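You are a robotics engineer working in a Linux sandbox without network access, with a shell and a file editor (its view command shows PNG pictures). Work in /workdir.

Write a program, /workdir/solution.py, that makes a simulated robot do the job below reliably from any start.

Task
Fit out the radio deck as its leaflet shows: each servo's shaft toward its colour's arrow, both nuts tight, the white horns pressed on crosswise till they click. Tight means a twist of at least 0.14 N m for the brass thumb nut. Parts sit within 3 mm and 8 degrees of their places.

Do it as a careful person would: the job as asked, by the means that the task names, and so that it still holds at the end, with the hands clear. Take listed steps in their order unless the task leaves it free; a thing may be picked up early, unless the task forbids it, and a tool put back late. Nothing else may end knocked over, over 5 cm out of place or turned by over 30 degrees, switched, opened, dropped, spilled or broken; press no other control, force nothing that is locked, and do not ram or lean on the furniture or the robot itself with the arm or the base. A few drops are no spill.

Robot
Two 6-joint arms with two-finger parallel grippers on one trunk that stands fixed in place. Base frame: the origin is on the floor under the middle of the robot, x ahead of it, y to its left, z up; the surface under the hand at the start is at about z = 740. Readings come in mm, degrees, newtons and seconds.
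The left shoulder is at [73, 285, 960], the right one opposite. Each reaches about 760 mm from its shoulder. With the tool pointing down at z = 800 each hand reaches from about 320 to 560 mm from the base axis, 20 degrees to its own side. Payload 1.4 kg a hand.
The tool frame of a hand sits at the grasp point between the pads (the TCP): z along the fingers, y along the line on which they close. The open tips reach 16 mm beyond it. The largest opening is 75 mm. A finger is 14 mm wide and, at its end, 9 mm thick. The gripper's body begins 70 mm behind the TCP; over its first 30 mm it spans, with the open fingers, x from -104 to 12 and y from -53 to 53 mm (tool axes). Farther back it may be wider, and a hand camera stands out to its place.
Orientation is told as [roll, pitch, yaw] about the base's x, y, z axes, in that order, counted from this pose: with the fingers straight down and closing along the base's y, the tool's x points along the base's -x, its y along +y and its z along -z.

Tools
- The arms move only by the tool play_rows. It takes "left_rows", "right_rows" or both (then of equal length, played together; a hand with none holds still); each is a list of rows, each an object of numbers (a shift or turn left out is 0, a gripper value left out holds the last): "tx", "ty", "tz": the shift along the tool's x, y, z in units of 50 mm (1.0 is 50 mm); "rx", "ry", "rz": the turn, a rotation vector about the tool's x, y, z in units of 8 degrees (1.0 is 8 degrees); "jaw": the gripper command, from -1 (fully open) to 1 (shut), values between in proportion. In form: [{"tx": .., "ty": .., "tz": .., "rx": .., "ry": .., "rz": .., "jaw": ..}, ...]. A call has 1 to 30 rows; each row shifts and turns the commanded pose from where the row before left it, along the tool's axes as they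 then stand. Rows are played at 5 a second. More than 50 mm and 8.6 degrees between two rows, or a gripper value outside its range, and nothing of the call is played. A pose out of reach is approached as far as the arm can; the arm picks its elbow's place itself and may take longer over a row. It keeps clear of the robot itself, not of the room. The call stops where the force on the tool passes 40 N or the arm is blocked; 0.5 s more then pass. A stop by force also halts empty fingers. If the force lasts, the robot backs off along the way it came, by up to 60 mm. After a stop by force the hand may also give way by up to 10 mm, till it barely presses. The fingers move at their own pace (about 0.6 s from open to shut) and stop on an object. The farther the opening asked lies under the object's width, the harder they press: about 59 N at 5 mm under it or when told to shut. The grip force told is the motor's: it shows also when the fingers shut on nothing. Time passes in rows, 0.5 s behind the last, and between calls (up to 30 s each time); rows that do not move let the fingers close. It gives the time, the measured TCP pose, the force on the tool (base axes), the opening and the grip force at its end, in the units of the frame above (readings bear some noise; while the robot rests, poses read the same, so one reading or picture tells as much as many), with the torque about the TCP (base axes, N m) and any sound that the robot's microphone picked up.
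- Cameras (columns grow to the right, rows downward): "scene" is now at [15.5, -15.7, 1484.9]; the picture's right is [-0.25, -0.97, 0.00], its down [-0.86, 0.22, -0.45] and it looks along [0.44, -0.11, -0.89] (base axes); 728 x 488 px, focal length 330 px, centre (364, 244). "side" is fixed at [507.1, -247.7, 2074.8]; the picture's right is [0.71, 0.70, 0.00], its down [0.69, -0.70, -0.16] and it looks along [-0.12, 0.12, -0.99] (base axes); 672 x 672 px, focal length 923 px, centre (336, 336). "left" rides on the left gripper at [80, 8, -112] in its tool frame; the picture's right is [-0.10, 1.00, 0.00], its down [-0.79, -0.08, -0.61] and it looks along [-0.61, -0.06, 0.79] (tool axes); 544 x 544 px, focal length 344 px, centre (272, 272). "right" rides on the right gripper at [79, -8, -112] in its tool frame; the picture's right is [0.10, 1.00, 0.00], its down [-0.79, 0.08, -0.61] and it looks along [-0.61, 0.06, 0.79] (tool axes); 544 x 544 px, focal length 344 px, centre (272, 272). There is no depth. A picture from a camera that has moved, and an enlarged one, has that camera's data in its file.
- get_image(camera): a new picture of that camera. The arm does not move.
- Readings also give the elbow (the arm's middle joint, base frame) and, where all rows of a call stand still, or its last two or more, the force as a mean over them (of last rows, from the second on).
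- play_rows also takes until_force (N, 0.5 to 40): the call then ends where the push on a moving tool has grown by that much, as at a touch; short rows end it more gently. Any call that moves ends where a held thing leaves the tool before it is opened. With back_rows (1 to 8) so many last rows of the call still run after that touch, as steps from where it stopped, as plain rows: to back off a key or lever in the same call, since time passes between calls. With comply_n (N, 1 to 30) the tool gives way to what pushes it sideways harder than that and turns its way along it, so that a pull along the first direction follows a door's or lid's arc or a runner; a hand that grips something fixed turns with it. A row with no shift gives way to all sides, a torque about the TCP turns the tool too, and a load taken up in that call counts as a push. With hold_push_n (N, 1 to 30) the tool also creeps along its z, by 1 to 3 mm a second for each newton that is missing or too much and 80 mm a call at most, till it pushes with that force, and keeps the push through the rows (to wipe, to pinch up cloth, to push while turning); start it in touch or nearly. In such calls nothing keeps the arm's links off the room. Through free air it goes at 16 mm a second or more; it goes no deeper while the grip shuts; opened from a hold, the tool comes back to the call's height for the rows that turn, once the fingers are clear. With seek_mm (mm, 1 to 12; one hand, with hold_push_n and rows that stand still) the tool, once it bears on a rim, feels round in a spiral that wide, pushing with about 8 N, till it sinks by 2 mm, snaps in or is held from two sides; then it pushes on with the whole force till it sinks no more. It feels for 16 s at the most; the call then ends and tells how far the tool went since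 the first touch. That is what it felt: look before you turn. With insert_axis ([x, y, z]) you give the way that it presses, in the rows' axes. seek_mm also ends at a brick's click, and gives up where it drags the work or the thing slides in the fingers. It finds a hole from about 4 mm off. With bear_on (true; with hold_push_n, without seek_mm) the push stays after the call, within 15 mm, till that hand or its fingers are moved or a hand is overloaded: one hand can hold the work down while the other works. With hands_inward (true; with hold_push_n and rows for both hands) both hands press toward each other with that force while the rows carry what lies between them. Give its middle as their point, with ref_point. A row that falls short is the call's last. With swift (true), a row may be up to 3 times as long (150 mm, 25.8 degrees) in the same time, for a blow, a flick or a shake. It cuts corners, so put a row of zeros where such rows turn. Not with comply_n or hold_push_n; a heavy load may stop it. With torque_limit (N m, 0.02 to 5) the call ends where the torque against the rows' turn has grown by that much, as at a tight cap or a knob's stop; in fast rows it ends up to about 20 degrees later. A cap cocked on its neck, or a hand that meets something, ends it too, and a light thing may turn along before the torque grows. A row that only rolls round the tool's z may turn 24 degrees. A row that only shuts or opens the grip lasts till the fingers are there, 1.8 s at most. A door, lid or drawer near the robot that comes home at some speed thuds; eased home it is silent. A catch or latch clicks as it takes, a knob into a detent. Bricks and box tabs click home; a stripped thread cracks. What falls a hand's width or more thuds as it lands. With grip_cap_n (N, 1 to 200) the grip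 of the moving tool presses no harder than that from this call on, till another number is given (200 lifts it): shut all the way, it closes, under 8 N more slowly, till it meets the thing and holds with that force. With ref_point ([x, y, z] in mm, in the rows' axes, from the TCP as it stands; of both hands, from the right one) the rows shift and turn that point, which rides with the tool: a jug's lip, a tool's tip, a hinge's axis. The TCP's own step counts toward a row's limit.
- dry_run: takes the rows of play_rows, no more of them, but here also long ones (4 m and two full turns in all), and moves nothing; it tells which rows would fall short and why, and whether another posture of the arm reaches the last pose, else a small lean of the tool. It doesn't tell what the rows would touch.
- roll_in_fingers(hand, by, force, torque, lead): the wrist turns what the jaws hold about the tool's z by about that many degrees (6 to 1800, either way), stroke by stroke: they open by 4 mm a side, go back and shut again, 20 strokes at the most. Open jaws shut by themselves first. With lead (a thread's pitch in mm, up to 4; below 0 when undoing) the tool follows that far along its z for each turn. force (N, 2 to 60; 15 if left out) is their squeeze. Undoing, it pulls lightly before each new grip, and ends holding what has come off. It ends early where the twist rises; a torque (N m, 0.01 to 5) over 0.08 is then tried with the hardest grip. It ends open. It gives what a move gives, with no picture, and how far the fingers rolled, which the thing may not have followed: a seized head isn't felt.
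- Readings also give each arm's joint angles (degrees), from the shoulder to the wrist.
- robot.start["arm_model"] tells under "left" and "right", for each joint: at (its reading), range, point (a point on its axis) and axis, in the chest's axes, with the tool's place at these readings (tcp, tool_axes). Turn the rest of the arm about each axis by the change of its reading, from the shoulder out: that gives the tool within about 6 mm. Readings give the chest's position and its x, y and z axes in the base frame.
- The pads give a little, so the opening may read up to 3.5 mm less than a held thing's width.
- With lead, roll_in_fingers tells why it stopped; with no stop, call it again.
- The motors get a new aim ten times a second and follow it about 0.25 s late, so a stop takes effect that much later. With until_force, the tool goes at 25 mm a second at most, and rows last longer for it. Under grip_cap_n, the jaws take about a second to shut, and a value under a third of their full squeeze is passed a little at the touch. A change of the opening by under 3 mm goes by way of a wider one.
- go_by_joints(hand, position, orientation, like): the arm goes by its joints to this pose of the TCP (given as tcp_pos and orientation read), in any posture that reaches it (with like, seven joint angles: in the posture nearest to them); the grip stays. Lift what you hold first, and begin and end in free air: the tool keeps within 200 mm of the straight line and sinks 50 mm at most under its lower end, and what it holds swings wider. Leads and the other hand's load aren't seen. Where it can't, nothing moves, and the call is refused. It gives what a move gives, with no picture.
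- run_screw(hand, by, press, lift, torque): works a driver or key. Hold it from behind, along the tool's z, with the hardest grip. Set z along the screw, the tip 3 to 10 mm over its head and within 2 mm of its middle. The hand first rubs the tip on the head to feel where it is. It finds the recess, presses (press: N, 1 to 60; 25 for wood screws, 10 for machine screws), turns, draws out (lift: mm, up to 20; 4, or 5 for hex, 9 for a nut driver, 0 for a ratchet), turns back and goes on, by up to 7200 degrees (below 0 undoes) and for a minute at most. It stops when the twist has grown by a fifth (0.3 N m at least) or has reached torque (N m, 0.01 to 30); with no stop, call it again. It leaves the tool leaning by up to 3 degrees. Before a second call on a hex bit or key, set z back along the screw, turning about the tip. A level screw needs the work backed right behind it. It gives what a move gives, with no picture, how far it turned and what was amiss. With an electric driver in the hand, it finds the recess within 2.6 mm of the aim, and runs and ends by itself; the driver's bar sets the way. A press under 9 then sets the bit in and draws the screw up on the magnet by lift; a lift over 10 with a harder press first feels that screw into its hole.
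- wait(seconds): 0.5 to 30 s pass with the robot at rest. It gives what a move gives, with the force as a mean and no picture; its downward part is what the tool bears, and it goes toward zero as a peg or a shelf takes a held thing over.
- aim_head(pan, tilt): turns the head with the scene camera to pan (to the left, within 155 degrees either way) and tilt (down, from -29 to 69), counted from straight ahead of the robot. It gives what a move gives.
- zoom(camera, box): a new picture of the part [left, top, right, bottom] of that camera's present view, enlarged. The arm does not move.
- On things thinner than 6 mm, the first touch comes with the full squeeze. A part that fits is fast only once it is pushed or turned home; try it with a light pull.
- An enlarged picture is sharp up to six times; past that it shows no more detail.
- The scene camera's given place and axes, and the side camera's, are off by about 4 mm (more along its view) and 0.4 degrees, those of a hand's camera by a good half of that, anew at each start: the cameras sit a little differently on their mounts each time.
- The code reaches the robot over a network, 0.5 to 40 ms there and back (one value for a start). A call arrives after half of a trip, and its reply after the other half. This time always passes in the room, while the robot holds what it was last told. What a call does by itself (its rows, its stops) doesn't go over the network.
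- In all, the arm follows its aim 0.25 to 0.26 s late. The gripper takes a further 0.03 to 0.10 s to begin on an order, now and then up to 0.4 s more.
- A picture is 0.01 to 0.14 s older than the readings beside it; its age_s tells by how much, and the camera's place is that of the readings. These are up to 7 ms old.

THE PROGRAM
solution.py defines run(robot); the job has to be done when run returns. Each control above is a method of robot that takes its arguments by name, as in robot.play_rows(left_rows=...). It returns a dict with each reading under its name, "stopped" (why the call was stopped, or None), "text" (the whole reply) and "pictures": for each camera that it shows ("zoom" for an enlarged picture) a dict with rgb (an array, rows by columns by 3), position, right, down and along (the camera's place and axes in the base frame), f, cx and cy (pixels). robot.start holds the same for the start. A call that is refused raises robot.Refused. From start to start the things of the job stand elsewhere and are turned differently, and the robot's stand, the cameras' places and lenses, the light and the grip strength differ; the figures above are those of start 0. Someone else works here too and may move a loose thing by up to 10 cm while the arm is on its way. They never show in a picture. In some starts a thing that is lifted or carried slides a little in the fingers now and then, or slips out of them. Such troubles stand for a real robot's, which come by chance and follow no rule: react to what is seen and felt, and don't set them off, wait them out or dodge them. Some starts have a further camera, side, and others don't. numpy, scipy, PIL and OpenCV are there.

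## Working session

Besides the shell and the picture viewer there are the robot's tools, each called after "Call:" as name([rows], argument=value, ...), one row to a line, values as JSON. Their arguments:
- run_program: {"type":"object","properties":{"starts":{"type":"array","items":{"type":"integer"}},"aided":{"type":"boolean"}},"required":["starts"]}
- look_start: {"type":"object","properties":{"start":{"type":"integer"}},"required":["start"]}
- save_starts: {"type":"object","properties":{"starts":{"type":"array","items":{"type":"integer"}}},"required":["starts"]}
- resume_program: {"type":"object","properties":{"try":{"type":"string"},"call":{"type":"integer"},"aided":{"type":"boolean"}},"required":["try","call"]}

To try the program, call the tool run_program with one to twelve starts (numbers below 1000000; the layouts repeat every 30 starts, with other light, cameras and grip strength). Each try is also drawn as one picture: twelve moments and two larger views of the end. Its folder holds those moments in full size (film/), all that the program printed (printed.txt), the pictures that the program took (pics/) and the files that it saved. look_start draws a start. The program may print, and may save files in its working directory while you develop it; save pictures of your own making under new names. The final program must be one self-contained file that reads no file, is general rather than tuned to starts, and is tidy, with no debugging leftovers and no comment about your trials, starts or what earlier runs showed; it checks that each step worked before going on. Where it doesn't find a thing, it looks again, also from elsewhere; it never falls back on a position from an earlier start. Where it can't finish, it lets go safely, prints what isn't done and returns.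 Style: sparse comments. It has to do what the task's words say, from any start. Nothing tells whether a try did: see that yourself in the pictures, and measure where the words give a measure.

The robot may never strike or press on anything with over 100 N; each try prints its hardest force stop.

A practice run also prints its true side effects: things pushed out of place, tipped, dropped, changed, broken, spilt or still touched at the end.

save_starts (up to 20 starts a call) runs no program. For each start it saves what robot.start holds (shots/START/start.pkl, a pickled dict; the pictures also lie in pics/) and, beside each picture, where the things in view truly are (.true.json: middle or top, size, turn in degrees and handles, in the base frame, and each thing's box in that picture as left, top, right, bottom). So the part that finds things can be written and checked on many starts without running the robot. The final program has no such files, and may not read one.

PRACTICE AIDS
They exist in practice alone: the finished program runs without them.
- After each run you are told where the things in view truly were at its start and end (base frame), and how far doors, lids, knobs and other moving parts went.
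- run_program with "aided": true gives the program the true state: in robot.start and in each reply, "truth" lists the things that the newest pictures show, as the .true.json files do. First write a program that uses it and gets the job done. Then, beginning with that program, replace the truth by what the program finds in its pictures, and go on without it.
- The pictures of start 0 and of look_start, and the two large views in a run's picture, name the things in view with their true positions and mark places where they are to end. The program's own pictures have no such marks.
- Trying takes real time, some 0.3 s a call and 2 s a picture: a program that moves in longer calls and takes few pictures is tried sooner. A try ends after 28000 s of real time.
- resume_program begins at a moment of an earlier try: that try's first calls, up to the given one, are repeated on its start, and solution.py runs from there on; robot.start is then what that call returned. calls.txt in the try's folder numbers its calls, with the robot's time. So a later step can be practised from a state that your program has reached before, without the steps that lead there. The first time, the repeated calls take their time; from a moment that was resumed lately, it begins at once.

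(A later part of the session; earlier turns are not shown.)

```bash
cd /workdir && cat src/j_hands.py src/k_job.py
```

```text
# ---------------------------------------------------------------- taking and bringing

class Hands(Eyes):
    def take(self, part, arm, grasp, opening):
        self.learn(arm)
        part.tried.append(grasp)
        rise = part.kind.height(part.pose) + 8
        self.travel(arm, raised(part.pose @ grasp.entry, rise + 12), opening)
        near = [other for other in self.loose() if other is not part and norm(other.middle - part.middle) < other.kind.radius + 55]
        first = self.see_part(arm, part, 20, near)
        if self.strain(arm, part.pose @ grasp.entry, opening, self.obstacles(part), slack=4) > 12:
            raise Trouble(f"there is less room at the {part.kind.name} than it seemed")
        arm.nudge(raised(first @ grasp.entry, rise), 6)
        seen = self.see_part(arm, part, 7)
        if norm(seen[:2, 3] - first[:2, 3]) > 4:
            raise Trouble(f"the {part.kind.name} has moved")
        T = seen @ grasp.entry
        arm.nudge(raised(T, 6), 6)
        if arm.lower(raised(T, -4 * grasp.grazing)) > 5 + 4 * grasp.grazing:
            raise Trouble(f"the fingers do not get down beside the {part.kind.name}")
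        print('  at', offset(inv(T) @ arm.pose))
        arm.grip(0, grip_cap_n=20 if grasp.grazing else 200)
        if not grasp.width - 4 < arm.width < grasp.span + 2:
            raise Trouble(f"the fingers did not close on the {part.kind.name}")
        arm.part, arm.held, arm.grasp = part, inv(grasp.tool), grasp
        arm.follow(between(arm.pose, raised(T, 20), 7))
        self.see_held(arm, guesses=[] if grasp.plain else [inv(grasp.entry)])
        print('  held', arm.width, offset(grasp.tool @ arm.held))

    @staticmethod
    def let_go(arm, play=6, rise=40):
        arm.relax()
        arm.grip(arm.width + 1.5 + play)
        arm.part, T = None, arm.pose
        arm.follow(between(T, shifted(T, -rise * (T[:3, 2] if abs(T[2, 1]) > 0.25 else -Z)), 12))

    def set_down(self, arm, pose, blind=False):
        part = arm.part
        self.travel(arm, raised(pose @ inv(arm.held), 16))
        if not blind:
            self.see_held(arm)
        T = pose @ inv(arm.held)
        arm.nudge(raised(T, 7), 5)
        arm.lower(raised(T, -10 if tilt_of(pose) < 7 else -1.5), 8.5)
        now = arm.pose @ arm.held
        part.pose = flat(*now[:2, 3], TABLE, yaw_of(now))
        self.let_go(arm, 10)
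        if tilt_of(now) > 12:
            self.forget(part)

    def align(self, arm, goal):
        """Brings the held part to a goal given in the deck's frame; gives the deck's pose as seen from there."""
        for attempt in range(4):
            arm.part.pose = arm.pose @ arm.held
            view = arm.look(around(self.deck @ goal, [(0, 0, -5), (0, 0, 25)], 45))
            self.see_held(arm, view)
            D = self.see_deck(arm, view, 4.0)
            miss = offset(inv(D @ goal) @ arm.part.pose)
            print('  miss', miss)
            if norm(miss[:2]) < 1.6 and norm(miss[3:]) < 1.5 or attempt == 3:
                return D
            T = D @ goal @ inv(arm.held)
            arm.nudge(T)
            arm.settle(T, 0.8, 2)

    @staticmethod
    def enter(arm, T, rim, deep):
        """Lowers the tool toward T till it is that deep under the rim; gives False if it lands on the rim."""
        for _ in range(30):
            height, aside = arm.pose[2, 3] - T[2, 3], norm(arm.pose[:2, 3] - T[:2, 3])
            print('    enter', offset(inv(T @ arm.held) @ arm.pose @ arm.held), arm.aim[:3, 3] - arm.read[:3, 3])
            arm.check_hold()
            if height < rim - deep or arm.clicked:
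                return True
            if arm.lead > (9 if height < rim + 2.5 else 12):
                break
            wait = aside > 0.8 and rim + 0.8 < height < rim + 3.5
            arm.creep(T, 0.0 if wait else (1.2 if height < rim + 5 else 2.0) + max(0, 1.5 - arm.lead), 13)
        return False

    def insert(self, arm, goal, rim, deep):
        """Sets the held part into its place, trying a little to each side; gives the place as seen."""
        self.travel(arm, raised(self.deck @ goal @ inv(arm.held), rim + 8))
        arm.clicked = False
        for attempt in range(12):
            if attempt % 2 == 0:
                seat = self.align(arm, raised(goal, rim + 4)) @ goal
            radius = 0.7 * np.sqrt(max(0, attempt - 1))
            T = shifted(seat @ inv(arm.held), (radius * np.cos(2.4 * attempt), radius * np.sin(2.4 * attempt), 0))
            if self.enter(arm, T, rim, deep):
                return seat
            arm.move(raised(T, rim + 7), mm=4)
        raise Trouble(f"the {arm.part.kind.name} does not go in")

    @staticmethod
    def press(arm, seat, most, till=lambda height: height < 0.7):
        """Pushes the held part on down the way it has entered, with a lead of so many mm at most; gives its height."""
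        height = lambda: (arm.pose @ arm.held)[2, 3] - seat[2, 3]
        if not till(height()):
            arm.play(between(arm.aim, raised(arm.read, -height() - 1), 3))
        while arm.lead < most and arm.push < 20 and height() > -3 and not till(height()) and arm.play([raised(arm.aim, -2.5)]):
            print('    press', offset(inv(seat) @ arm.pose @ arm.held), arm.lead, arm.push)
        return height()

    def snap(self, arm, seat):
        """Presses a horn till it clicks. That may come only as the push eases, with the servo then lifted a little."""
        self.press(arm, seat, 35, lambda height: arm.clicked)
        if not arm.clicked:
            arm.relax()
            arm.play(between(arm.aim, raised(arm.read, 12), 3))
        if not arm.clicked:
            raise Trouble("the horn does not click")
        self.press(arm, seat, 6, lambda height: height < 2)

    def see_fitted(self, arm, place, height=0.0):
        """Gives how the part lies from its place, by what one picture shows of both."""
        part, goal = place.part, place.pose
        view = arm.look(around(self.deck @ goal, place.kind.corners, 35))
        seat = self.see_deck(arm, view, 4.0) @ goal
        guess = raised(seat, height)
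        sigma = (0.4, 0.4, 3, 1, 1, 1) if place.kind is NUT else (1.5, 1.5, 1.5, 1.5, 1.5, 3)
        pose, found, _ = sight(view, place.kind.shape, guess, sigma, 3.5,
                               self.screens(view, part) + [(DECK[1:2], inv(view.pose) @ seat @ inv(goal))])
        print('  fitted', place.name, found, offset(inv(seat) @ pose))
        return (offset(inv(seat) @ pose) if found > (0.45 if place.kind is NUT else 0.6) else None), seat


# ---------------------------------------------------------------- the job

NUT_OPENING, PITCH = 34.0, 0.8
TIGHT = 0.3  # N m as read: the leaflet's 0.14, and the wrist's friction with some to spare


def briskly(T):
    """Degrees a row at which the arm still follows a turn about the upright through its fingertips."""
    return np.clip(380 / (norm((T[:3, :3] @ TOOL)[:2]) + 1), 3, 7.6)


def nearest(path, T):
    return int(np.argmin([norm(offset(inv(P) @ T)[3:]) for P in path]))


class Job(Hands):
    def __init__(self, robot):
        super().__init__(robot)
        self.places, self.troubled = places(), False

    def goals(self, kind):
        """The poses that the next part of this kind may end in."""
        place = next(place for place in self.places if place.kind is kind and place.part is None)
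        return [self.deck @ place.pose @ flat(yaw=yaw) for yaw in range(0, 360, kind.period)]

    def relay(self, part, way, pose):
        print('== relay', part.kind.name, way[0].hand, way[1].width, way[1].lean, way[1].plain, offset(part.pose), offset(pose))
        self.take(part, *way)
        self.set_down(way[0], pose)
        part.tried = []

    def make_room(self, part):
        """Moves a neighbour away if it lies on the part, or if that makes the part much easier to take."""
        cost, riders = self.plan_take(part)[0], self.riders(part)
        for other in riders or sorted(self.loose(), key=lambda other: norm(other.middle - part.middle))[1:4]:
            self.parts.remove(other)
            in_the_way = riders or norm(other.middle - part.middle) < 130 and self.plan_take(part)[0] < cost - 8
            self.parts.append(other)
            if in_the_way:
                more, way, pose = self.plan_relay(other, self.goals(other.kind))
                if more < np.inf:
                    self.relay(other, way, pose)
                    return True
        return False

    def fetch(self, kind):
        """Gets such a part into a hand, held so that it can go to its place; gives the arm and the goal."""
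        goals = self.goals(kind)
        for _ in range(8):
            self.survey()
            loose = [part for part in self.loose() if part.kind is kind]
            if not loose:
                raise Trouble(f"no {kind.name} was found")
            (cost, *way), part = min(((self.plan_direct(part, goals), part) for part in loose), key=lambda plan: plan[0][0])
            print('== plan', kind.name, cost, way and (way[0].hand, way[1].width, way[1].lean, way[2]), offset(part.pose))
            if self.riders(part) and self.make_room(part):
                continue
            if cost > 5:
                (more, first, pose), other = min(((self.plan_relay(part, goals), part) for part in loose),
                                                 key=lambda plan: plan[0][0])
                print('== by relay', more)
                if min(cost, more) > 12 and self.make_room(other):
                    continue
                if more + 2 < cost:
                    self.relay(other, first, pose)
                    continue
            if cost == np.inf:
                raise Trouble(f"the {kind.name} cannot be reached")
            self.take(part, *way[:3])
            return way[0], inv(self.deck) @ way[3]
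        raise Trouble(f"the {kind.name} could not be brought to hand")

    def put(self, place):
        """Brings a part to its place and leaves it there; gives the arm that did it."""
        kind = place.kind
        if kind in self.missing() and self.go_and_face(self.arms[0], (self.deck @ place.pose)[:3, 3]):
            miss = self.see_fitted(self.arms[0], place, place.height * (kind is NUT))[0]
            self.unfit(place, miss)
            if kind is NUT and miss is not None and norm(miss[:2]) < 2.5:
                return self.count_in(place, self.parts[-1], place.pose)
        arm, goal = self.fetch(kind)
        seat = self.insert(arm, goal, place.rim, place.deep)
        if kind is NUT:
            self.start_nut(arm, seat)
        elif kind is HORN:
            self.snap(arm, seat)
        elif self.press(arm, seat, 12) > 3:
            raise Trouble(f"the {place.name} sticks")
        self.count_in(place, arm.part, goal)
        self.let_go(arm, 13 if kind is NUT else 6, 25)
        return arm

    def count_in(self, place, part, goal):
        place.part, part.fitted, part.pose = part, True, self.deck @ goal

    def fit(self, place):
        """Puts a part in, and looks, from up to three sides, whether it sits."""
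        arm, seen = self.put(place) if place.part is None else None, None
        for side in (None, *SIDES[:2]):
            if side is not None:
                arm = self.arms[0] if self.go_and_face(self.arms[0], place.part.middle, *side) else None
            miss = arm and self.see_fitted(arm, place)[0]
            if miss is not None:
                seen = miss
                place.done = norm(miss[:2]) < 2.4 and abs(miss[2]) < 2.3 + (place.kind is HORN) and norm(miss[3:]) < 6.5
                if place.done:
                    return
        if place.kind is HORN:
            return print(f"The {place.name} has clicked, but was not seen to sit well.")
        self.unfit(place, seen)
        raise Trouble(f"the {place.name} does not sit in its place")

    def unfit(self, place, miss):
        """Counts the place as empty; a part that was seen there counts as lying loose."""
        if place.part is not None:
            self.forget(place.part)
        if miss is not None:
            self.parts.append(Part(place.kind, place.kind.levelled(self.deck @ place.pose @ step(miss))))
        place.part = None

    def start_nut(self, arm, seat):
        """Presses the nut on its stud and turns it as far as the hold allows."""
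        obstacles = self.obstacles(arm.part)
        path = [raised(seat, 0.5) @ flat(yaw=-yaw) @ inv(arm.held) for yaw in np.arange(0, 230, 7.5)]
        path = path[:2] + list(itertools.takewhile(lambda T: self.strain(arm, T, NUT_OPENING, obstacles) < 3, path[2:]))
        arm.play(between(arm.aim, arm.command(path[0]), 2))
        arm.play([arm.command(T) for T in paced(path, 20, 0.7 * briskly(path[0]))], torque_limit=0.3)

    def plan_strokes(self, nut):
        """The arm and the hand's poses about the nut that give the longest stroke."""
        obstacles, best = self.obstacles(nut), (0, None, None)
        for arm, lean in itertools.product(self.arms, (0, 10, 20, -10, 30, -20, 40, -30)):
            handicap = 1 + abs(lean) / 30 + (arm.hand == "left") / 2
            if 32 / handicap > best[0]:
                ring = [flat(yaw=-yaw) @ Grasp(frame(), 21.4, 3, 7, lean=lean).tool for yaw in np.arange(0, 360, 7.5)]
                free = [self.strain(arm, flat(*nut.pose[:3, 3]) @ T, NUT_OPENING, obstacles) < 1.5 for T in ring]
                for _, run in itertools.groupby(zip(free * 2, ring * 2), key=lambda pair: pair[0]):
                    stroke = [T for ok, T in run if ok]
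                    if len(stroke) > 2 and len(stroke) / handicap > best[0]:
                        best = len(stroke) / handicap, arm, stroke
        if best[1] is None:
            raise Trouble("no hand can turn the nut")
        return best[1:]

    def screw(self, place, tight):
        """Runs a nut down stroke by stroke: till it is tight, or else till it nearly touches the strap."""
        if place.part is None:
            self.put(place)
        arm, stroke = self.plan_strokes(place.part)
        print('== strokes', arm.hand, len(stroke), tilt_of(stroke[0]))
        self.learn(arm)
        nut, resists, place.done = flat(*place.part.pose[:3, 3] + place.height * Z), place.done, False
        self.travel(arm, raised(nut @ stroke[0], 20), NUT_OPENING)
        for count in range(10 + 550 // len(stroke)):
            miss, seat = self.see_fitted(arm, place, place.height)
            if miss is not None and norm(miss[:2]) < 2.5:
                place.height = miss[2]
            if not tight and place.height < 1.2:
                break
            path = [flat(*apply(seat, place.height * Z)) @ T for T in stroke]
            careful = resists or place.height < 0.7
            self.pinch_nut(arm, place, path[0], careful)
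            place.done = resists and self.wrench(arm, path) and place.height < 2.5
            if not place.done:
                turns = paced(path[nearest(path, arm.pose):], 20, 2 if careful else briskly(path[0]))
                resists = not arm.play([arm.command(T) for T in turns], torque_limit=0.25 if careful else 0.15)
            print('  stroke', careful, place.done, arm.stopped)
            arm.play([arm.read])
            arm.grip(NUT_OPENING)
            if place.done:
                break
            back = path[nearest(path, arm.pose)::-1]
            place.height -= PITCH * len(back) / 48
            arm.follow([raised(T, 3) for T in back[:1]] + paced([raised(T, 6) for T in back], 20, 1.3 * briskly(path[0])))
        else:
            raise Trouble(f"the {place.name} does not come tight")
        arm.follow(between(arm.pose, raised(arm.pose, 30), 12))

    def pinch_nut(self, arm, place, T, hard):
        arm.nudge(raised(T, 1), 5)
        arm.settle(T, 1.0, 3)
        arm.grip(0, grip_cap_n=200 if hard else 40)
        if abs(arm.width - 20.5) > 2.5:
            if place.height > 2.5:
                self.unfit(place, None)
            raise Trouble(f"the fingers did not close on the {place.name}")

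    @staticmethod
    def wrench(arm, path):
        """Twists the nut a little at a time, and reads at rest whether it holds against that."""
        for T in paced(path[:4], 20, 2):
            arm.play([arm.command(T)])
            print('    wrench', arm.twist, offset(inv(arm.read) @ arm.aim))
            if arm.twist > TIGHT:
                return True
        return False

    def recover(self):
        """Brings the hands up, and whatever they hold back to the table."""
        for arm in self.arms:
            part = arm.part
            if part is not None and arm.width > 4:
                arm.move(raised(arm.pose, 30), mm=10)
                pose = self.plan_rest(arm, part, arm.grasp, self.goals(part.kind))[1]
                if pose is None:
                    pose = self.plan_laying(arm, part, arm.grasp, arm.pose[:3, :3], self.free_spots(part)[:90:3])[1]
                self.set_down(arm, pose, blind=True)
            elif not arm.parked:
                if part is not None:
                    part.pose, arm.part = arm.pose @ arm.held, None
                    self.forget(part)
                arm.grip(min(75, arm.width + 8))
                arm.move(above(arm.pose, CRUISE), mm=15)
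        self.troubled = False
        if self.parts:
            self.relocate_deck()

    def persist(self, action, *arguments):
        for tries_left in range(9, -1, -1):
            try:
                if self.troubled:
                    self.recover()
                return action(*arguments)
            except Trouble as trouble:
                print('TROUBLE', trouble)
                self.troubled = True
                if not tries_left:
                    raise

    def work(self):
        self.persist(self.locate_deck)
        self.persist(self.learn, self.arms[0])
        self.persist(self.locate_holder)
        self.persist(self.survey)
        for place in self.places[:6]:
            self.persist(self.fit, place)
        first, second = self.places[6:8]
        # One nut alone would lever the strap up, so the first waits just above it.
        for place, tight in ((first, False), (second, True), (first, True), (second, True)):
            self.persist(self.screw, place, tight)
        for place in self.places[8:]:
            self.persist(self.fit, place)

    def withdraw(self):
        for arm in self.arms:
            self.persist(self.park, arm)


def run(robot):
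    job = Job(robot)
    for stage in (job.work, job.withdraw):
        try:
            stage()
        except Trouble as trouble:
            print("Stopped:", trouble)
    undone = [place.name for place in job.places if not place.done]
    print("Not done: " + ", ".join(undone) if undone else "The radio deck is fitted out.")
```

```bash
cd /workdir && cat src/c_vision.py src/i_find.py
```

```text
# ---------------------------------------------------------------- pictures

COLOURS = ["grey", "black", "white", "red", "green", "blue", "yellow", "wood"]


def shades(smooth):
    """How much there is of each of COLOURS, in steps that make a clear edge; the first is always nil."""
    L = np.log(smooth ** 2 / 255 + 8)
    r, g, b = np.moveaxis(L, -1, 0)
    return np.stack([0 * r, -L.max(-1) / 0.25, L.min(-1) / 0.05, (r - g) / 0.3, (g - r) / 0.25, (b - r) / 0.3,
                     (g - b) / 0.3, (r - b) / 0.1], -1)


class View:
    """One picture; pose is the camera's place in the room, screens are (shape, pose in the camera) in front."""

    def __init__(self, picture, pose=None, screens=()):
        self.rgb = picture["rgb"]
        self.f, self.centre = picture["f"], np.array([picture["cx"], picture["cy"]]) - 0.5
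        self.size = np.array(self.rgb.shape[1::-1])
        axes = np.c_[picture["right"], picture["down"], picture["along"]]
        self.told = frame(picture["position"], Rotation.from_matrix(axes).as_matrix())
        self.pose = self.told if pose is None else pose
        self.screens = list(screens)
        self.smooth = cv2.GaussianBlur(np.sqrt(self.rgb.astype(np.float32) * 255), (0, 0), 0.7)

    def pixels(self, P):
        return self.centre + self.f * P[..., :2] / np.maximum(P[..., 2:], 1.0)

    def rays(self, uv):
        uv = np.asarray(uv, float)
        return np.concatenate([(uv - self.centre) / self.f, np.ones(uv.shape[:-1] + (1,))], -1)

    def ground(self, uv, z):
        d = self.rays(uv) @ self.pose[:3, :3].T
        return self.pose[:3, 3] + d * (z - self.pose[2, 3]) / np.minimum(d[..., 2:], -0.05)

    def inside(self, uv, border=2):
        return ((uv >= border) & (uv < self.size - 1 - border)).all(-1)


def hidden(P, shape, T, margin):
    """Which of the camera-frame points P lie behind the shape at pose T."""
    eye, rays = inv(T)[:3, 3], P @ T[:3, :3]
    out = np.zeros(len(P), bool)
    for solid in shape:
        if not solid.mark and len(P):
            near, far = solid.span(eye, rays, margin)
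            out |= (near < far) & (near < 0.999) & (far > 0)
    return out


def outline(view, shape, T, screens, spacing=4.0):
    """Points on the visible contours of a shape, with their inward normals in the picture and their colours."""
    eye = inv(T)[:3, 3]
    A, B, owner = [], [], []
    for k, solid in enumerate(shape):
        if solid.colour and not (solid.mark and eye[2] < solid.middle[2]):
            a, b, n1, n2 = solid.edges.transpose(1, 0, 2)
            rim = (((eye - a) * n1).sum(1) > 0) != (((eye - a) * n2).sum(1) > 0)
            A.append(a[rim]), B.append(b[rim]), owner.append(np.full(rim.sum(), k))
    A, B, owner = map(np.concatenate, (A, B, owner))
    depth = np.maximum(np.minimum(apply(T, A)[:, 2], apply(T, B)[:, 2]), 80)
    length = norm(np.cross(B - A, A - eye)) / norm(A - eye) * view.f / depth
    count = np.where(length > 1.0, np.ceil(length / spacing), 0).astype(int)
    i = np.repeat(np.arange(len(A)), count)
    t = (np.arange(len(i)) - np.repeat(np.cumsum(count) - count, count) + 0.5) / count[i]
    P, along, owner = A[i] + t[:, None] * (B - A)[i], (B - A)[i], owner[i]
    colours = np.array([COLOURS.index(solid.colour or "grey") for solid in shape])[owner]
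    inward = np.cross(along, P - eye)
    inward *= (np.sign((inward * (np.array([solid.middle for solid in shape])[owner] - P)).sum(1)) / norm(inward))[:, None]
    Q = apply(T, P)
    keep = view.inside(view.pixels(Q), 3) & (Q[:, 2] > 30)
    keep[keep] = ~hidden(Q[keep], shape, T, -0.15)
    for other, pose in screens:
        keep[keep] = ~hidden(Q[keep], other, pose, 0.7)
    for k, solid in enumerate(shape):
        twins = keep & (colours == COLOURS.index(solid.colour or "grey")) & (owner != k)
        if solid.colour and not solid.mark and twins.any():
            twins &= ~np.array([other.mark for other in shape])[owner]
            near, far = solid.span(eye, P[twins] - 0.3 * inward[twins] - eye)
            keep[twins] = near > far
    normal = (inward[keep] @ T[:3, :3].T)[:, :2]
    return P[keep], normal / norm(normal)[:, None], colours[keep]


def edge_candidates(view, uv, normal, colours, reach, keep=4):
    """The best edges across each contour point that have its colour inside: their distances (px) and weights."""
    s = np.arange(-reach - 3, reach + 4, dtype=np.float32)
    line = uv[:, None] + s[:, None] * normal[:, None]
    profile = 0
    for k in (-1.2, 0, 1.2):
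        at = (line + k * (normal[:, ::-1] * (1, -1))[:, None]).astype(np.float32)
        profile = profile + cv2.remap(view.smooth, at[..., 0], at[..., 1], cv2.INTER_LINEAR,
                                      borderMode=cv2.BORDER_REPLICATE) / 3
    g = norm(profile[:, 3:-1] - profile[:, 1:-3])
    left, mid, right = g[:, :-2], g[:, 1:-1], g[:, 2:]
    shade = shades(profile)[np.arange(len(uv)), :, colours]
    fits = np.clip(shade[:, 5:-1] - shade[:, 1:-5] + (colours == 0)[:, None], 0, 1)
    where = s[3:-3] + 0.5 * (left - right) / np.minimum(left - 2 * mid + right, -1e-3)
    weight = np.where((mid >= left) & (mid > right) & (mid > 4), fits * mid ** 2 / (mid ** 2 + 15.0 ** 2), 0)
    best = np.argsort(-weight, axis=1)[:, :keep]
    return np.take_along_axis(where, best, 1), np.take_along_axis(weight, best, 1)


def fit_edges(view, shape, T0, sigma, reach, screens=(), start=None, axes=np.eye(3)):
    """Refines a pose in the camera's frame. sigma: how far it may lie from T0, along and about the given axes.

    Gives the pose, the share of its contour that was found, and what the picture tells of it (6 x 6)."""
    basis = np.kron(np.eye(2), axes)
    prior = basis @ np.diag(1 / np.asarray(sigma, float) ** 2) @ basis.T
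    T = T0 if start is None else start
    screens = view.screens + list(screens)
    scale = view.f / np.clip(T[2, 3], 120, 2000)
    grain = np.hypot(0.5, 0.12 * scale)
    reach = max(5 * grain, reach * scale)
    while True:
        P, normal, colours = outline(view, shape, T, screens)
        if len(P) < 8:
            return T, 0.0, np.zeros((6, 6))
        uv0 = view.pixels(apply(T, P))
        where, weight = edge_candidates(view, uv0, normal, colours, int(np.ceil(reach)))
        final = reach <= 5 * grain
        for width in np.geomspace(reach * 0.6, 1.4 * grain if final else reach * 0.25, 5):
            Q = apply(T, P)
            uv = view.pixels(Q)
            d = where - ((uv - uv0) * normal).sum(1)[:, None]
            like = weight * np.exp(-0.5 * (d / width) ** 2)
            like /= like.sum(1, keepdims=True) + 0.15
            w = like.sum(1)
            r = (like * d).sum(1) / (w + 1e-9)
            g = np.c_[normal * view.f, -((uv - view.centre) * normal).sum(1)] / Q[:, 2:] @ T[:3, :3]
            J = np.c_[g, np.radians(np.cross(P, g))]
            w = w * min(1.0, 30 / len(P)) / max(grain, 0.4 * width) ** 2
            H = J.T @ (J * w[:, None])
            T = T @ step(np.linalg.solve(H + prior, J.T @ (w * r) - prior @ offset(inv(T0) @ T)))
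        if final:
            return T, float(((np.abs(d) < 2.5 * grain) & (weight > 0.08)).any(1).mean()), H
        reach = max(5 * grain, reach * 0.45)


def search(view, shape, T0, shift, spin, axes=np.eye(3), keep=3):
    """Likely poses in the camera's frame: slid along the first two axes, turned about the third through the first solid."""
    radius = max(norm(solid.points).max() for solid in shape)
    cell = max(0.8, radius / 60, shift / 25, T0[2, 3] / view.f)
    k = min(1.0, T0[2, 3] / view.f / cell)
    small = cv2.GaussianBlur(cv2.resize(view.smooth, None, fx=k, fy=k, interpolation=cv2.INTER_AREA), (0, 0), 0.9)
    gy, gx = np.gradient(small, axis=(0, 1))
    tensor = np.stack([gx * gx, 2 * gx * gy, gy * gy]).sum(-1)
    slopes = np.gradient(shades(small), axis=(1, 0))
    slides = 1.3 * cell * np.arange(-int(shift / cell / 1.3), int(shift / cell / 1.3) + 1)
    slides = np.stack(np.meshgrid(slides, slides), -1).reshape(-1, 2) @ axes[:, :2].T
    turns = int(spin * radius / cell / 130 + 0.5)
    tried = []
    for angle in np.linspace(-spin, spin, 2 * turns + 1) if turns else [0]:
        T = T0 @ frame(shape[0].middle, turn(axes[:, 2], angle)) @ frame(-shape[0].middle)
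        P, normal, colours = outline(view, shape, T, [], 2.5 * max(1.0, len(shape) / 6) / k)
        Q = apply(T, P) + (slides @ T0[:3, :3].T)[:, None]
        uv = view.pixels(Q)
        u, v = np.moveaxis(np.clip((uv + 0.5) * k, 0, np.array(small.shape[1::-1]) - 1).astype(int), -1, 0)
        xx, xy, yy = tensor[:, v, u]
        nx, ny = normal.T
        across = xx * nx * nx + xy * nx * ny + yy * ny * ny
        fits = np.clip(6 * (slopes[0][v, u, colours] * nx + slopes[1][v, u, colours] * ny) + (colours == 0), 0, 1)
        score = (view.inside(uv) * fits * across ** 2 / ((xx + yy + 3.0 ** 2) * (xx + yy + 1e-6))).sum(1) / (len(P) + 5)
        tried += [(score[i], shifted(T, T0[:3, :3] @ slides[i])) for i in np.argsort(-score)[:12]]
    best = []
    for score, T in sorted(tried, key=lambda way: -way[0]):
        apart = [offset(inv(other) @ T) for _, other in best]
        if all(norm(d[:3]) + np.radians(norm(d[3:])) * radius / 2 > 4 * cell for d in apart):
            best.append((score, T))
        if len(best) == keep or score < 0.75 * best[0][0]:
            break
    return [T for _, T in best]


# ---------------------------------------------------------------- finding things

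def sight(view, shape, guess, sigma, reach, screens=(), axes=np.eye(3), spin=None):
    """Finds a shape within reach (mm) of a pose in the room, and with spin (degrees) also turned that far."""
    T0 = inv(view.pose) @ guess
    if spin is None:
        fits = [fit_edges(view, shape, T0, sigma, reach, screens, axes=axes)]
    else:
        fits = [fit_edges(view, shape, T, sigma, max(1.5, reach / 8), screens, axes=axes)
                for T in search(view, shape, T0, reach, spin, axes)]
    T, found, H = max(fits, key=lambda fit: fit[1])
    return view.pose @ T, found, H


def sight_resting(view, kind, guess, reach, spin, screens, rise=3.0, sway=0.7):
    """Finds a part that rests on something, and so mostly slides about and turns."""
    sway = max(sway, 2.5 * (tilt_of(guess) > 7))
    T, found, _ = sight(view, kind.shape, guess, (3, 3, rise, sway, sway, 5), reach, screens, guess[:3, :3].T, spin)
    return kind.levelled(T), found


def moved(shape, T):
    return [Solid(apply(T, solid.points), solid.colour, solid.mark) for solid in shape]


def covered(view, screens, margin):
    """The pixels behind these shapes, or within margin (px) of them."""
    mask = np.zeros(view.rgb.shape[:2], np.uint8)
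    for shape, T in screens:
        for solid in shape:
            P = apply(T, solid.points)
            if P[:, 2].max() > 20:
                P = apply(T, wire(solid, 20))
                cv2.fillConvexPoly(mask, cv2.convexHull(view.pixels(P[P[:, 2] > 15]).astype(np.int32)), 1)
    return cv2.dilate(mask, np.ones((2 * margin + 1,) * 2)) > 0


def colour_masks(view, table=None):
    """How much each pixel has of which colour, judged against the grey table; table: where that is."""
    L = np.log(view.smooth ** 2 / 255 + 8)
    light = L.mean(-1)
    if table is None:
        table = np.ptp(L, axis=-1) <= np.median(np.ptp(L, axis=-1))
    grey = np.median(L[table], axis=0)
    r, g, b = np.moveaxis(L - grey, -1, 0)
    warm, sunny = r - g, g - b
    pale = np.hypot(warm, sunny) < 0.25
    plain = np.where(table & pale & (light > grey.mean() - 0.5), light, grey.mean())
    above_usual = light - cv2.medianBlur((plain * 40).astype(np.uint8), 51) / 40
    narrow = cv2.morphologyEx(np.maximum(light, light - above_usual), cv2.MORPH_TOPHAT, np.ones((27, 27)))
    return {"red": (warm > 0.5) & (np.abs(sunny) < 0.5 * warm), "green": (warm < -0.35) & (sunny > 0),
            "blue": (sunny < -0.35) & (warm < 0.1), "yellow": (sunny > 0.55) & (np.abs(warm) < 0.5 * sunny),
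            "brown": (sunny > 0.2) & (warm > 0.5 * sunny), "black": pale & (above_usual < -0.55),
            "white": pale * np.clip(narrow / 0.2 - 0.2, 0, 1.5)}


def blobs(mask, size, least, most):
    """The middles of patches about size pixels across, the fullest first."""
    share = cv2.GaussianBlur(mask.astype(np.float32), (0, 0), size / 3)
    peaks = (share >= cv2.dilate(share, np.ones((int(size * 0.7) | 1,) * 2))) & (share > least)
    v, u = np.nonzero(peaks)
    return np.c_[u, v][np.argsort(-share[v, u])[:most]]


def facing(P, yaw, lean, distance):
    """A pose of the hand whose camera sees P, that far ahead of the fingers."""
    R = turn((0, 0, 1), yaw) @ turn((0, 1, 0), -lean) @ DOWN
    return frame(P - R @ (50 - 0.27 * distance, 0, distance), R)


def around(T, points, margin):
    return np.vstack([apply(T, points) + (x, y, 0) for x in (-margin, margin) for y in (-margin, margin)])


def in_sight(view, points, screens=()):
    """The share of these points that the picture shows."""
    P = apply(inv(view.pose), points)
    seen = view.inside(view.pixels(P), 3) & (P[:, 2] > 0)
    for shape, T in (*view.screens, *screens):
        seen &= ~hidden(P, shape, T, 1.0)
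    return seen.mean()


def scale_at(view, z):
    """Pixels per mm at that height, in the upper half of the picture."""
    return view.f / (view.pose[2, 3] - z) * 0.9


PATCH = flat(BED_X, -BED_Y, DECK_TOP)
DECK_FACE = moved([DECK[2], DECK[1], *DECK[3:10]], inv(PATCH))


def find_deck(view):
    """Starts from the blue patch, and allows for an arm that is still some degrees off."""
    mask = colour_masks(view)["blue"] & ~covered(view, view.screens, 2)
    for uv in blobs(mask, 22 * scale_at(view, TABLE + DECK_TOP), 0.4, 4):
        for T in search(view, DECK_FACE, inv(view.pose) @ frame(view.ground(uv, TABLE + DECK_TOP)), 10, 180, keep=2):
            D, found, H = sight(view, DECK, view.pose @ T @ inv(PATCH), (10, 10, 12, 3, 3, 5), 12)
            if found > 0.8 and in_sight(view, apply(D, wire(DECK[1]))) > 0.5 and tilt_of(D) < 12:
                return D, H
    return None, None


FIRST_LOOKOUTS = [flat(x, y, z) @ frame(R=turn((0, 1, 0), -lean) @ DOWN) for x, y, z, lean in (
    (330, -180, 1000, 0), (400, -200, 1000, 15), (260, -100, 1000, 0), (300, -270, 1000, 0), (380, -50, 1020, 20))]
SIDES = ((0, 5), (55, 0), (20, 30), (-55, 0), (-20, -12))


class Eyes(Bench):
    def screens(self, view, *without):
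        """What may hide other things in this picture."""
        camera = inv(view.pose)
        return [(part.kind.shape, camera @ part.pose) for part in self.parts
                if part not in without and norm(part.pose[:3, 3] - view.pose[:3, 3]) < 330]

    def bare_deck(self):
        """The deck without the marks that its parts cover."""
        bodies = [(part.kind.bulk[0], inv(part.pose) @ self.deck) for part in self.parts if part.fitted]
        return [solid for solid in DECK if not (solid.mark and any(body.gap(apply(T, solid.middle)) < 2 for body, T in bodies))]

    def see_deck_with_parts(self, view, reach, spin):
        fitted = [part for part in self.parts if part.fitted]
        shape = self.bare_deck() + [solid for part in fitted for solid in moved(part.kind.shape, inv(self.deck) @ part.pose)]
        return sight(view, shape, self.deck, (9, 9, 6, 2, 2, 3), reach, self.screens(view, *fitted), spin=spin)

    def see_deck(self, arm, view, reach=6.0):
        sigma = np.array([1, 1, 0.7, 0.25, 0.25, 0.3]) * reach
        fit = sight(view, self.bare_deck(), self.deck, sigma, reach, self.screens(view))
        if fit[1] < 0.7:
            fit = max(fit, self.see_deck_with_parts(view, 3 * reach, reach), key=lambda fit: fit[1])
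        D, found, H = fit
        self.deck_lost = found < 0.6
        if self.deck_lost:
            raise Trouble("the deck is not where it was")
        arm.sightings.append((arm.q, inv(view.pose) @ D, H, None))
        if reach < 5 and found > 0.7 and abs(yaw_of(inv(self.deck) @ D)) > 1.8:
            self.move_deck(D)
        return D

    def move_deck(self, D):
        D = flat(*D[:2, 3], TABLE, yaw_of(D))
        for part in self.parts:
            part.pose = D @ inv(self.deck) @ part.pose if part.fitted else part.pose
        self.deck, self.deck_lost = D, False

    def relocate_deck(self):
        for side, (reach, spin) in zip(SIDES, [(12, 4)] + [(110, 45)] * 4):
            if self.deck_lost and self.go_and_face(self.arms[0], apply(self.deck, (0, 0, DECK_TOP)), *side, (220, 300)):
                D, found, _ = self.see_deck_with_parts(self.arms[0].look(), reach, spin)
                if found > 0.7:
                    self.move_deck(D)

    def see_part(self, arm, part, reach, company=()):
        """Gives the part's pose as seen, and moves it there along with its company."""
        kind = part.kind
        view = arm.look(np.vstack([around(one.pose, one.kind.corners, reach) for one in (part, *company)]))
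        pose, found = sight_resting(view, kind, part.pose, reach, min(reach, kind.period / 2), self.screens(view, part))
        if found < 0.7:
            self.forget(part)
            raise Trouble(f"the {kind.name} is not where it was")
        shift = pose[:3, 3] - part.pose[:3, 3]
        part.pose = raised(pose, kind.foot(part.pose) - kind.foot(pose))
        for other in company:
            guess, screens = shifted(other.pose, shift * (0.5, 0.5, 1)), self.screens(view, other)
            if in_sight(view, apply(guess, other.kind.wire), screens) > 0.75:
                T, found = sight_resting(view, other.kind, guess, reach, 10, screens)
                if found < 0.45:
                    self.forget(other)
                    raise Trouble(f"the {other.kind.name} is not where it was")
                if found > 0.75:
                    other.pose = raised(T, other.kind.foot(other.pose) - other.kind.foot(T))
        return pose

    def see_held(self, arm, view=None, guesses=()):
        """Between the pads a part mostly slides and swings in their plane."""
        part, axes = arm.part, arm.held[:3, :3].T[:, [2, 0, 1]]
        loose, tight = (2, 2, 0.6, 2, 1, 2), (0.7, 0.7, 0.1, 0.3, 0.1, 1.0)
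        found = 0
        if view is not None:
            pose, found, _ = sight(view, part.kind.shape, arm.pose @ arm.held, tight, 3, axes=axes)
        if found < 0.75:
            view = arm.look(around(arm.pose @ arm.held, part.kind.corners, 8))
            for spin, held in itertools.product((None, 25), (arm.held, *guesses)):
                if found < 0.85:
                    T, share, _ = sight(view, part.kind.shape, arm.pose @ held, loose, 12 if spin else 3, axes=axes, spin=spin)
                    if share > found + 0.03:
                        pose, found = T, share
        if found < 0.55:
            raise Trouble(f"the {part.kind.name} is not in the fingers as it was")
        arm.held, part.pose = inv(arm.pose) @ pose, pose

    def go_and_face(self, arm, P, twist=0, lean=5, distances=(150, 220, 300)):
        """Brings the hand's camera to where it sees P, as near to the given side as there is room."""
        obstacles = self.obstacles()
        bearing = np.degrees(np.arctan2(*(P - BASE[arm.hand])[1::-1]))
        for distance, more, share in itertools.product(distances, (0, 15, 30, -15), (1, 0.4)):
            T = facing(P, bearing + twist * share, lean + more, distance)
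            if T[2, 3] > CRUISE - 20 and self.strain(arm, T, 75, obstacles) < 1:
                self.travel(arm, T, 75)
                return True
        return False

    def spot_deck(self, arm):
        view = arm.look()
        D, H = find_deck(view)
        if D is not None:
            arm.sightings.append((arm.q, inv(view.pose) @ D, H, None))
            self.deck = calibrate(arm, D if self.deck is None else self.deck, arm is self.arms[0])
        return D is not None

    def locate_deck(self):
        arm = self.arms[0]
        for T in [None] + FIRST_LOOKOUTS:
            if T is not None:
                self.travel(arm, T, 75)
            if self.spot_deck(arm):
                self.room = flat(*self.deck[:2, 3] + (195, 95), TABLE)
                return
        raise Trouble("the deck was not found")

    def learn(self, arm):
        """Looks at the deck from several sides, to learn how far the arm lies from its readings."""
        if arm.mounted and len(arm.sightings) >= 3:
            return
        for side in SIDES:
            if self.go_and_face(arm, apply(self.deck, (0, 0, DECK_TOP)), *side):
                arm.mounted = arm.mounted or arm.find_mount()
                try:
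                    self.see_deck(arm, arm.look(), 16 if len(arm.sightings) < 2 else 8)
                    self.deck = calibrate(arm, self.deck, arm is self.arms[0] and not self.parts)
                except Trouble:
                    self.spot_deck(arm)
        if len(arm.sightings) < 2:
            raise Trouble(f"the {arm.hand} hand's camera does not find the deck")

    def locate_holder(self):
        """The horn holder tells where the walls and the other fittings are."""
        arm = self.arms[0]
        for side, y in zip(SIDES * 2, itertools.cycle((0, -70, 70))):
            if not self.go_and_face(arm, self.deck[:3, 3] + (200, y, 0), *side, (220, 300)):
                continue
            view = arm.look()
            mask = colour_masks(view)["brown"] & ~covered(view, view.screens, 3)
            mask &= covered(view, [([block(130, 400, 0, 12)], inv(view.pose) @ flat(*self.deck[:3, 3] + (220, -10, 0)))], 0)
            for uv in blobs(mask, 130 * scale_at(view, TABLE), 0.08, 2):
                guess = flat(*view.ground(uv, TABLE + 12)[:2], TABLE)
                T, found, H = sight(view, HOLDER, guess, (5, 5, 2, 0.5, 0.5, 1.5), 60, spin=0)
                if found > 0.7 and in_sight(view, apply(T, wire(HOLDER[1]))) > 0.95:
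                    seen = inv(view.pose) @ T
                    arm.sightings.append((arm.q, seen, H, flat(*T[:2, 3], TABLE)))
                    self.deck = calibrate(arm, self.deck, True)
                    self.room = flat(*(arm.pose @ arm.mount @ seen)[:2, 3], TABLE)
                    return
        raise Trouble("the horn holder was not found")

    def forget(self, part):
        self.parts.remove(part)
        self.hint = np.r_[part.middle[:2], TABLE]

    def missing(self):
        return [kind for kind in KINDS if sum(part.kind is kind for part in self.parts) < kind.count]

    def footings(self, P, margin):
        """The heights at which a thing near P may lie."""
        heights = {TABLE}
        for solid, T in self.things():
            if solid.gap(np.r_[apply(inv(T), P)[:2], solid.middle[2]]) < margin and np.ptp(solid.points[:, :2], axis=0).min() > 14:
                heights.add(apply(T, solid.points)[:, 2].max())
        return sorted(heights)

    def identify(self, arm, kind, whole, uv, thorough):
        """Looks closely whether there is such a part at this place in the picture, and on which side it lies."""
        P, reach = whole.ground(uv, TABLE + 12), kind.patch[2]
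        view = arm.look(around(frame(P), [(0, 0, 0)], kind.radius + reach), 90)
        screens, obstacles, heights = self.screens(view), self.obstacles(), self.footings(P, 30 if thorough else 15)
        if kind.count > 1 and STRAP in self.missing():
            heights.append(TABLE + STRAP.height(frame()))

        def judge(guess, z, reach, spin, **freedom):
            T, found = sight_resting(view, kind, guess, reach, spin, screens, **freedom)
            middle, eye = apply(T, kind.shape[0].middle), apply(inv(T), view.pose[:3, 3])
            found -= abs(kind.foot(T) - z) / 100 + 0.1 * (z != self.footings(middle, 0)[-1]) + 0.08 * (eye[2] < 60)
            T = raised(T, z - kind.foot(T))
            found -= max(0, -obstacles.gap(apply(raised(T, 1), kind.wire)).min()) / 25
            return found * (in_sight(view, apply(T, kind.corners), screens) > 0.7), T, z

        def trials(R, spin):
            return [judge(kind.laid(R, np.r_[whole.ground(uv, z + 0.7 * kind.height(frame(R=R)))[:2], z]), z, reach, spin, rise=1.5)
                    for z in heights]

        best = lambda: max(tried, key=lambda trial: trial[0])
        tried = trials(np.eye(3), kind.period / 2)
        for R, yaw in itertools.product(kind.rests[1:], range(0, 360, 90)):
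            if (0 if thorough else 0.55) < best()[0] < 0.9:
                tried += trials(turn(Z, yaw) @ R, 45)
        if thorough and 0.45 < best()[0] < 0.85:
            tried.append(judge(*best()[1:], 8, None, rise=8, sway=20))
        worth, T, _ = best()
        if worth > 0.72:
            self.parts.append(Part(kind, T))
        return worth > 0.72

    def scan(self, arm, thorough):
        """Adds the missing parts that the hand's camera shows."""
        view = arm.look()
        camera, pixels = inv(view.pose), np.indices(view.size).T
        ground = view.ground(pixels, TABLE + 8)[..., :2] - self.room[:2, 3]
        free = ((ground > WORK_AREA[0]) & (ground < WORK_AREA[1])).all(-1) & ~covered(view, view.screens, 4)
        table = free & ~covered(view, [(DECK, camera @ self.deck)], 3)
        if table.mean() < 0.01:
            return
        masks = colour_masks(view, table)
        for kind in self.missing():
            colour, size = kind.patch[0], kind.patch[1] * scale_at(view, TABLE)
            untried, failures = (free if thorough else table).copy(), 0
            while kind in self.missing() and failures < 2 + 2 * thorough:
                known = [(part.kind.bulk, camera @ part.pose) for part in self.parts
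                         if any(solid.colour == colour for solid in part.kind.shape)]
                known.append(([solid for solid in DECK if solid.colour == colour], camera @ self.deck))
                spots = blobs(masks[colour] * (untried & ~covered(view, known, 4)), size, 0.1, 1)
                if not len(spots):
                    break
                if in_sight(view, around(frame(view.ground(spots[0], TABLE + 15)), [(0, 0, 0)], kind.patch[1] / 3)) > 0.7:
                    failures += not self.identify(arm, kind, view, spots[0], thorough)
                untried &= norm(pixels - spots[0]) > 0.7 * size

    def survey(self):
        """Looks over the table, from more and more sides, till no part is missing."""
        arm = self.arms[0]
        spots = [self.room[:3, 3] + (x, y, 0) for x, y in ((-260, -220), (-90, -220), (-90, 20), (-90, 170), (-260, 100))]
        if self.hint is not None:
            spots = [self.hint] + sorted(spots, key=lambda P: norm(P - self.hint))
        for side in SIDES[:4]:
            for P in spots:
                if self.missing() and self.go_and_face(arm, P, *side, (190, 260, 330)):
                    self.scan(arm, side != SIDES[0] or self.hint is not None)
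```

```bash
cd /workdir && cat dev/t26.py dev/t14.py dev/dbg.py dev/go.py dev/mk.sh dev/dv.py dev/truth.py; nproc; free -g
```

```text
from t14 import *
import re
for i,v in ((8,None),(29,(480.1,-237,749.5,-57.3,-170.6,0)),(29,(503,-408.6,746.8,85.9,-41.9,-30.3))):
    B=bench(i)
    if v is None: v=[float(x) for x in re.findall(r'-?[\d.]+',[l for l in open('runs/026_start8/log.txt') if 'plan horn inf' in l][0].split('[]')[1])]
    for pl in B.places[:10]:
        ps=sorted([p for p in B.parts if p.kind is pl.kind and not p.fitted],key=lambda p:-norm(p.pose[:2,3]-v[:2]))
        ps[0].pose=B.deck@pl.pose; ps[0].fitted=True; pl.part=ps[0]
    p=B.loose()[0]; p.pose=step(np.array(v)); t=time.time()
    c,way,P=B.plan_relay(p,B.goals(HORN)); print(i,v,'tilt',tilt_of(p.pose),len(p.grasps),c,way and gs(*way[:2]),P is not None and (tilt_of(P),HORN.foot(P),tilt_of(P@way[1].tool)),time.time()-t)
    print('   ',[(gs(a,g),round(c)) for a in B.arms for c,g,o in B.ways_to_take(a,p,p.grasps,lambda:np.inf)])
from dv import *
from truth import layout
K={'red':SERVOS['red'],'green':SERVOS['green'],'yellow':SERVOS['yellow'],'battery':BATTERY,'receiver':RECEIVER,'strap':STRAP,'horn':HORN,'nut':NUT}
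class Rb: pass
def bench(i):
    r=Rb(); r.start=pickle.load(open(f'/workdir/shots/{i}/start.pkl','rb')); B=Job(r); L=layout(i); B.room=flat(*L['holder'],740)
    for n,x,y,z,yaw,t in L['things']:
        if n=='deck': B.deck=flat(x,y,z,yaw)
        else: B.parts.append(Part(K[n],flat(x,y,z,yaw)))
    return B
def gs(a,g): return '%s%d/%d%s'%('L'*(a.hand=='left'),g.width,g.lean,'*'*(not g.plain))
if __name__=='__main__':
  for i in map(int,sys.argv[1:]):
    B=bench(i); out=[]; t0=time.time()
    for pl in B.places:
        kind=pl.kind; goals=B.goals(kind)
        c=[(B.plan_direct(p,goals),p) for p in B.parts if p.kind is kind and not p.fitted]
        if not c: continue
        d,p=min(c,key=lambda a:a[0][0])
        if d[0]>5:
            (c2,way,P),p2=min(((B.plan_relay(p,goals),p) for _,p in c),key=lambda a:a[0][0])
            if c2+2<d[0]: p=p2
            if min(c2,d[0])>8: out.append('%s[d%.0f r%.0f %s]'%(kind.name[:3],d[0],c2,gs(*way[:2]) if way else ''))
        p.pose=goals[0]; p.fitted=True; pl.part=p
        if kind is NUT:
            try: a,s=B.plan_strokes(p); (len(s)<20 or a.hand=='left') and out.append('stroke %s %d'%(a.hand,len(s)))
            except Trouble as e: out.append(str(e))
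    print(i,'%.0fs'%(time.time()-t0),', '.join(out),flush=True)

# ======== debugging wrappers
import os,pickle,sys,time,traceback,builtins
np.set_printoptions(precision=1,suppress=True,linewidth=200)
os.makedirs('dbg',exist_ok=True); LOG=open('log.txt','w',buffering=1); CALLS=[0]
def log(*a): builtins.print(CALLS[0],*a,file=LOG)
def say(*a): builtins.print(*a); log(*a)
print=log
LOOKS=open('looks.pkl','wb'); DUMP=open('sights.pkl','wb')
SHAPES={'deck':DECK,'holder':HOLDER,'palm':PALM,'f-1':FINGERS[-1],'f1':FINGERS[1],**{k.name:k.shape for k in KINDS}}
def shape_name(s): return next((n for n,x in SHAPES.items() if x[0] is s[0]),'?')
def dbg_draw(view,shape,T,found,screens=()):
    if not hasattr(view,'im'): view.im=view.rgb[:,:,::-1].copy(); view.k=0
    P,n,t=outline(view,shape,T,view.screens+list(screens),spacing=5)
    for u,v in view.pixels(apply(T,P)): cv2.circle(view.im,(int(round(u)),int(round(v))),0,(255,0,255),-1)
    view.k+=1; cv2.putText(view.im,'%.2f'%found,(500,14*view.k),0,0.45,(0,0,255),1)
    cv2.imwrite('dbg/%03d.jpg'%getattr(view,'call',0),view.im,[1,92])
_sight=sight
def sight(view,shape,guess,sigma,reach,screens=(),*a,**k):
    T,found,H=_sight(view,shape,guess,sigma,reach,screens,*a,**k)
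    pickle.dump((getattr(view,'call',0),view.pose,view.f,view.centre,[(shape_name(a),b) for a,b in view.screens],shape_name(shape),guess,sigma,reach,[(shape_name(a),b) for a,b in screens],a,k,T,found),DUMP); DUMP.flush()
    dbg_draw(view,shape,inv(view.pose)@T,found,screens); log('  sight',shape_name(shape),'%.2f'%found,offset(inv(guess)@T))
    return T,found,H
_look=Arm.look
def look(self,*a,**k):
    v=_look(self,*a,**k); v.call=CALLS[0]; pickle.dump((v.call,self.hand,self.q,self.mount,self.errors),LOOKS); LOOKS.flush(); cv2.imwrite('dbg/%03d.jpg'%v.call,v.rgb[:,:,::-1],[1,92]); cv2.imwrite('dbg/r%03d.png'%v.call,v.rgb[:,:,::-1]); return v
Arm.look=look
MOVES=open('moves.txt','w',buffering=1); _play=Arm.play
def play(self,aims,*a,**k):
    r=_play(self,aims,*a,**k); builtins.print(CALLS[0],self.hand[0],len(aims),self.pose[:3,3],'aim-read',self.aim[:3,3]-self.read[:3,3],offset(inv(self.read)@self.aim)[3:],'Fz',self.push,'Tz',self.twist,'w',self.width,file=MOVES); return r
Arm.play=play
SKIP=('time_s','left_','right_','chest','head pan','right joints','left joints')
class Spy:
    def __init__(s,robot): s.r=robot; s.start=robot.start; s.Refused=robot.Refused
    def __getattr__(s,name):
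        def call(**k):
            CALLS[0]+=1; r=getattr(s.r,name)(**k)
            if name not in('zoom','get_image'):
                h='left' if 'left_rows' in k or k.get('hand')=='left' else 'right'
                extra=[l for l in r['text'].split('\n') if not l.startswith(SKIP)]
                opts={a:(len(b) if a.endswith('rows') and isinstance(b,list) else b) for a,b in k.items()}
                if extra or len(opts)>1 or VERBOSE: log('   ',name,opts,r.get(h+'_tcp_pos'),r.get(h+'_orientation'),'F',r.get(h+'_ft_force'),'T',r.get(h+'_wrist_torque'),'w',r.get(h+'_grip_width'),r.get(h+'_gripper_force'),*extra)
            return r
        return call
VERBOSE=False
def _known(B):
    k={'robot':B.robot}; k.update({'kind%d'%i:x for i,x in enumerate(KINDS)})
    k.update({'cls'+n:c for n,c in globals().items() if isinstance(c,type) and c.__module__==Arm.__module__}); return k
def save(B,extra=None):
    ids={id(v):k for k,v in _known(B).items()}
    class P(pickle.Pickler):
        def persistent_id(s,o): return ids.get(id(o))
    P(open('state_%d.pkl'%CALLS[0],'wb')).dump((B,CALLS[0],extra)); log('=== saved')
def restore(robot,path):
    class F: pass
    f=F(); f.robot=Spy(robot); k=_known(f)
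    class U(pickle.Unpickler):
        def persistent_load(s,i): return k[i]
    B,CALLS[0],extra=U(open(path,'rb')).load(); return B
_run=run
def run(robot):
    t=time.time()
    try: _run(Spy(robot))
    except Exception: say(traceback.format_exc()[-700:])
    L=open('log.txt').read().split('\n')
    builtins.print('t',int(time.time()-t),'|'.join(l for l in L if 'TROUBLE' in l or 'Stopped' in l or 'done' in l or 'fitted out' in l)[-330:].replace('TROUBLE the ',''))
#!/bin/bash
cd /workdir; cat src/[a-y]_*.py "$@" > solution.py; python -m py_compile solution.py && rm -rf __pycache__
import sys,glob,pickle,json,os,time
sys.path.insert(0,'/workdir'); sys.path.insert(0,'/workdir/dev')
exec(''.join(open(f).read() for f in sorted(glob.glob('/workdir/src/[a-y]_*.py'))))
from mont import mont
from util import load
np.set_printoptions(precision=2,suppress=True,linewidth=170)
def draw(view,items,im=None,scale=1):
    if im is None: im=cv2.resize(view.rgb[:,:,::-1].copy(),None,fx=scale,fy=scale,interpolation=cv2.INTER_CUBIC)
    for it in items:
        shape,T=it[:2]; col=it[2] if len(it)>2 else (255,0,255)
        P,n,t=outline(view,shape,T,[s for s in view.screens if s[0] is not shape],spacing=3)
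        for u,v in (view.pixels(apply(T,P))+0.5)*scale: cv2.circle(im,(int(u),int(v)),0 if scale<2 else 1,col,-1)
    return im
def rpose(r,h): return frame(r[h+'_tcp_pos'],Rotation.from_euler('xyz',r[h+'_orientation'],degrees=True).as_matrix()@DOWN)
def hand_screens(M,w): return [(FINGERS[s],inv(M)@flat(0,s*w/2)) for s in (-1,1)]+[(PALM,inv(M))]
import json,glob,numpy as np
def truth(i):
    out=[]
    for f in sorted(glob.glob(f'/workdir/shots/{i%30}/pics/*.true.json')):
        for t in json.load(open(f))['things']:
            if not any(o['name']==t['name'] and np.allclose(o['centre'],t['centre'],atol=1.5) for o in out): out.append(t)
    return out
if __name__=='__main__':
  for i in range(30):
    T=truth(i); h=[t for t in T if t['name']=='horn holder']
    ref=h[0]['centre'] if h else None
    n=sum(any(k in t['name'] for k in ('servo','receiver','battery','strap','thumb nut')) for t in T)
    print(i,ref and ref[:2],h and h[0]['yaw'],n,[(t['name'][:12],[int(a-b) for a,b in zip(t['centre'],(ref or [0,0])[:2]+[740])],t['yaw'],t['tilt'],t['size']) for t in T if 'leaflet' in t['name']],[(t['name'][:10],[int(a-b) for a,b in zip(t['centre'],(ref or [0,0])[:2]+[740])]) for t in T if not any(k in t['name'] for k in ('servo','receiver','battery','strap','thumb nut','leaflet','deck','holder','black prop'))])
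KEYS={'red servo':'red','green servo':'green','yellow servo':'yellow','blue radio battery':'battery','grey receiver':'receiver','black clamp strap':'strap','white servo horn':'horn','brass thumb nut':'nut','plywood deck':'deck'}
def layout(i):
    T=truth(i); c=[t for t in T if t['name']=='red nose cone'][0]['centre']
    return dict(holder=(c[0]+190,c[1]-340),things=[(KEYS[t['name']],t['centre'][0],t['centre'][1],t['foot_top_z'][0],t['yaw'],t['tilt']) for t in T if t['name'] in KEYS])
2
               total        used        free      shared  buff/cache   available
Mem:               3           0           3           0           0           3
Swap:              0           0           0
```

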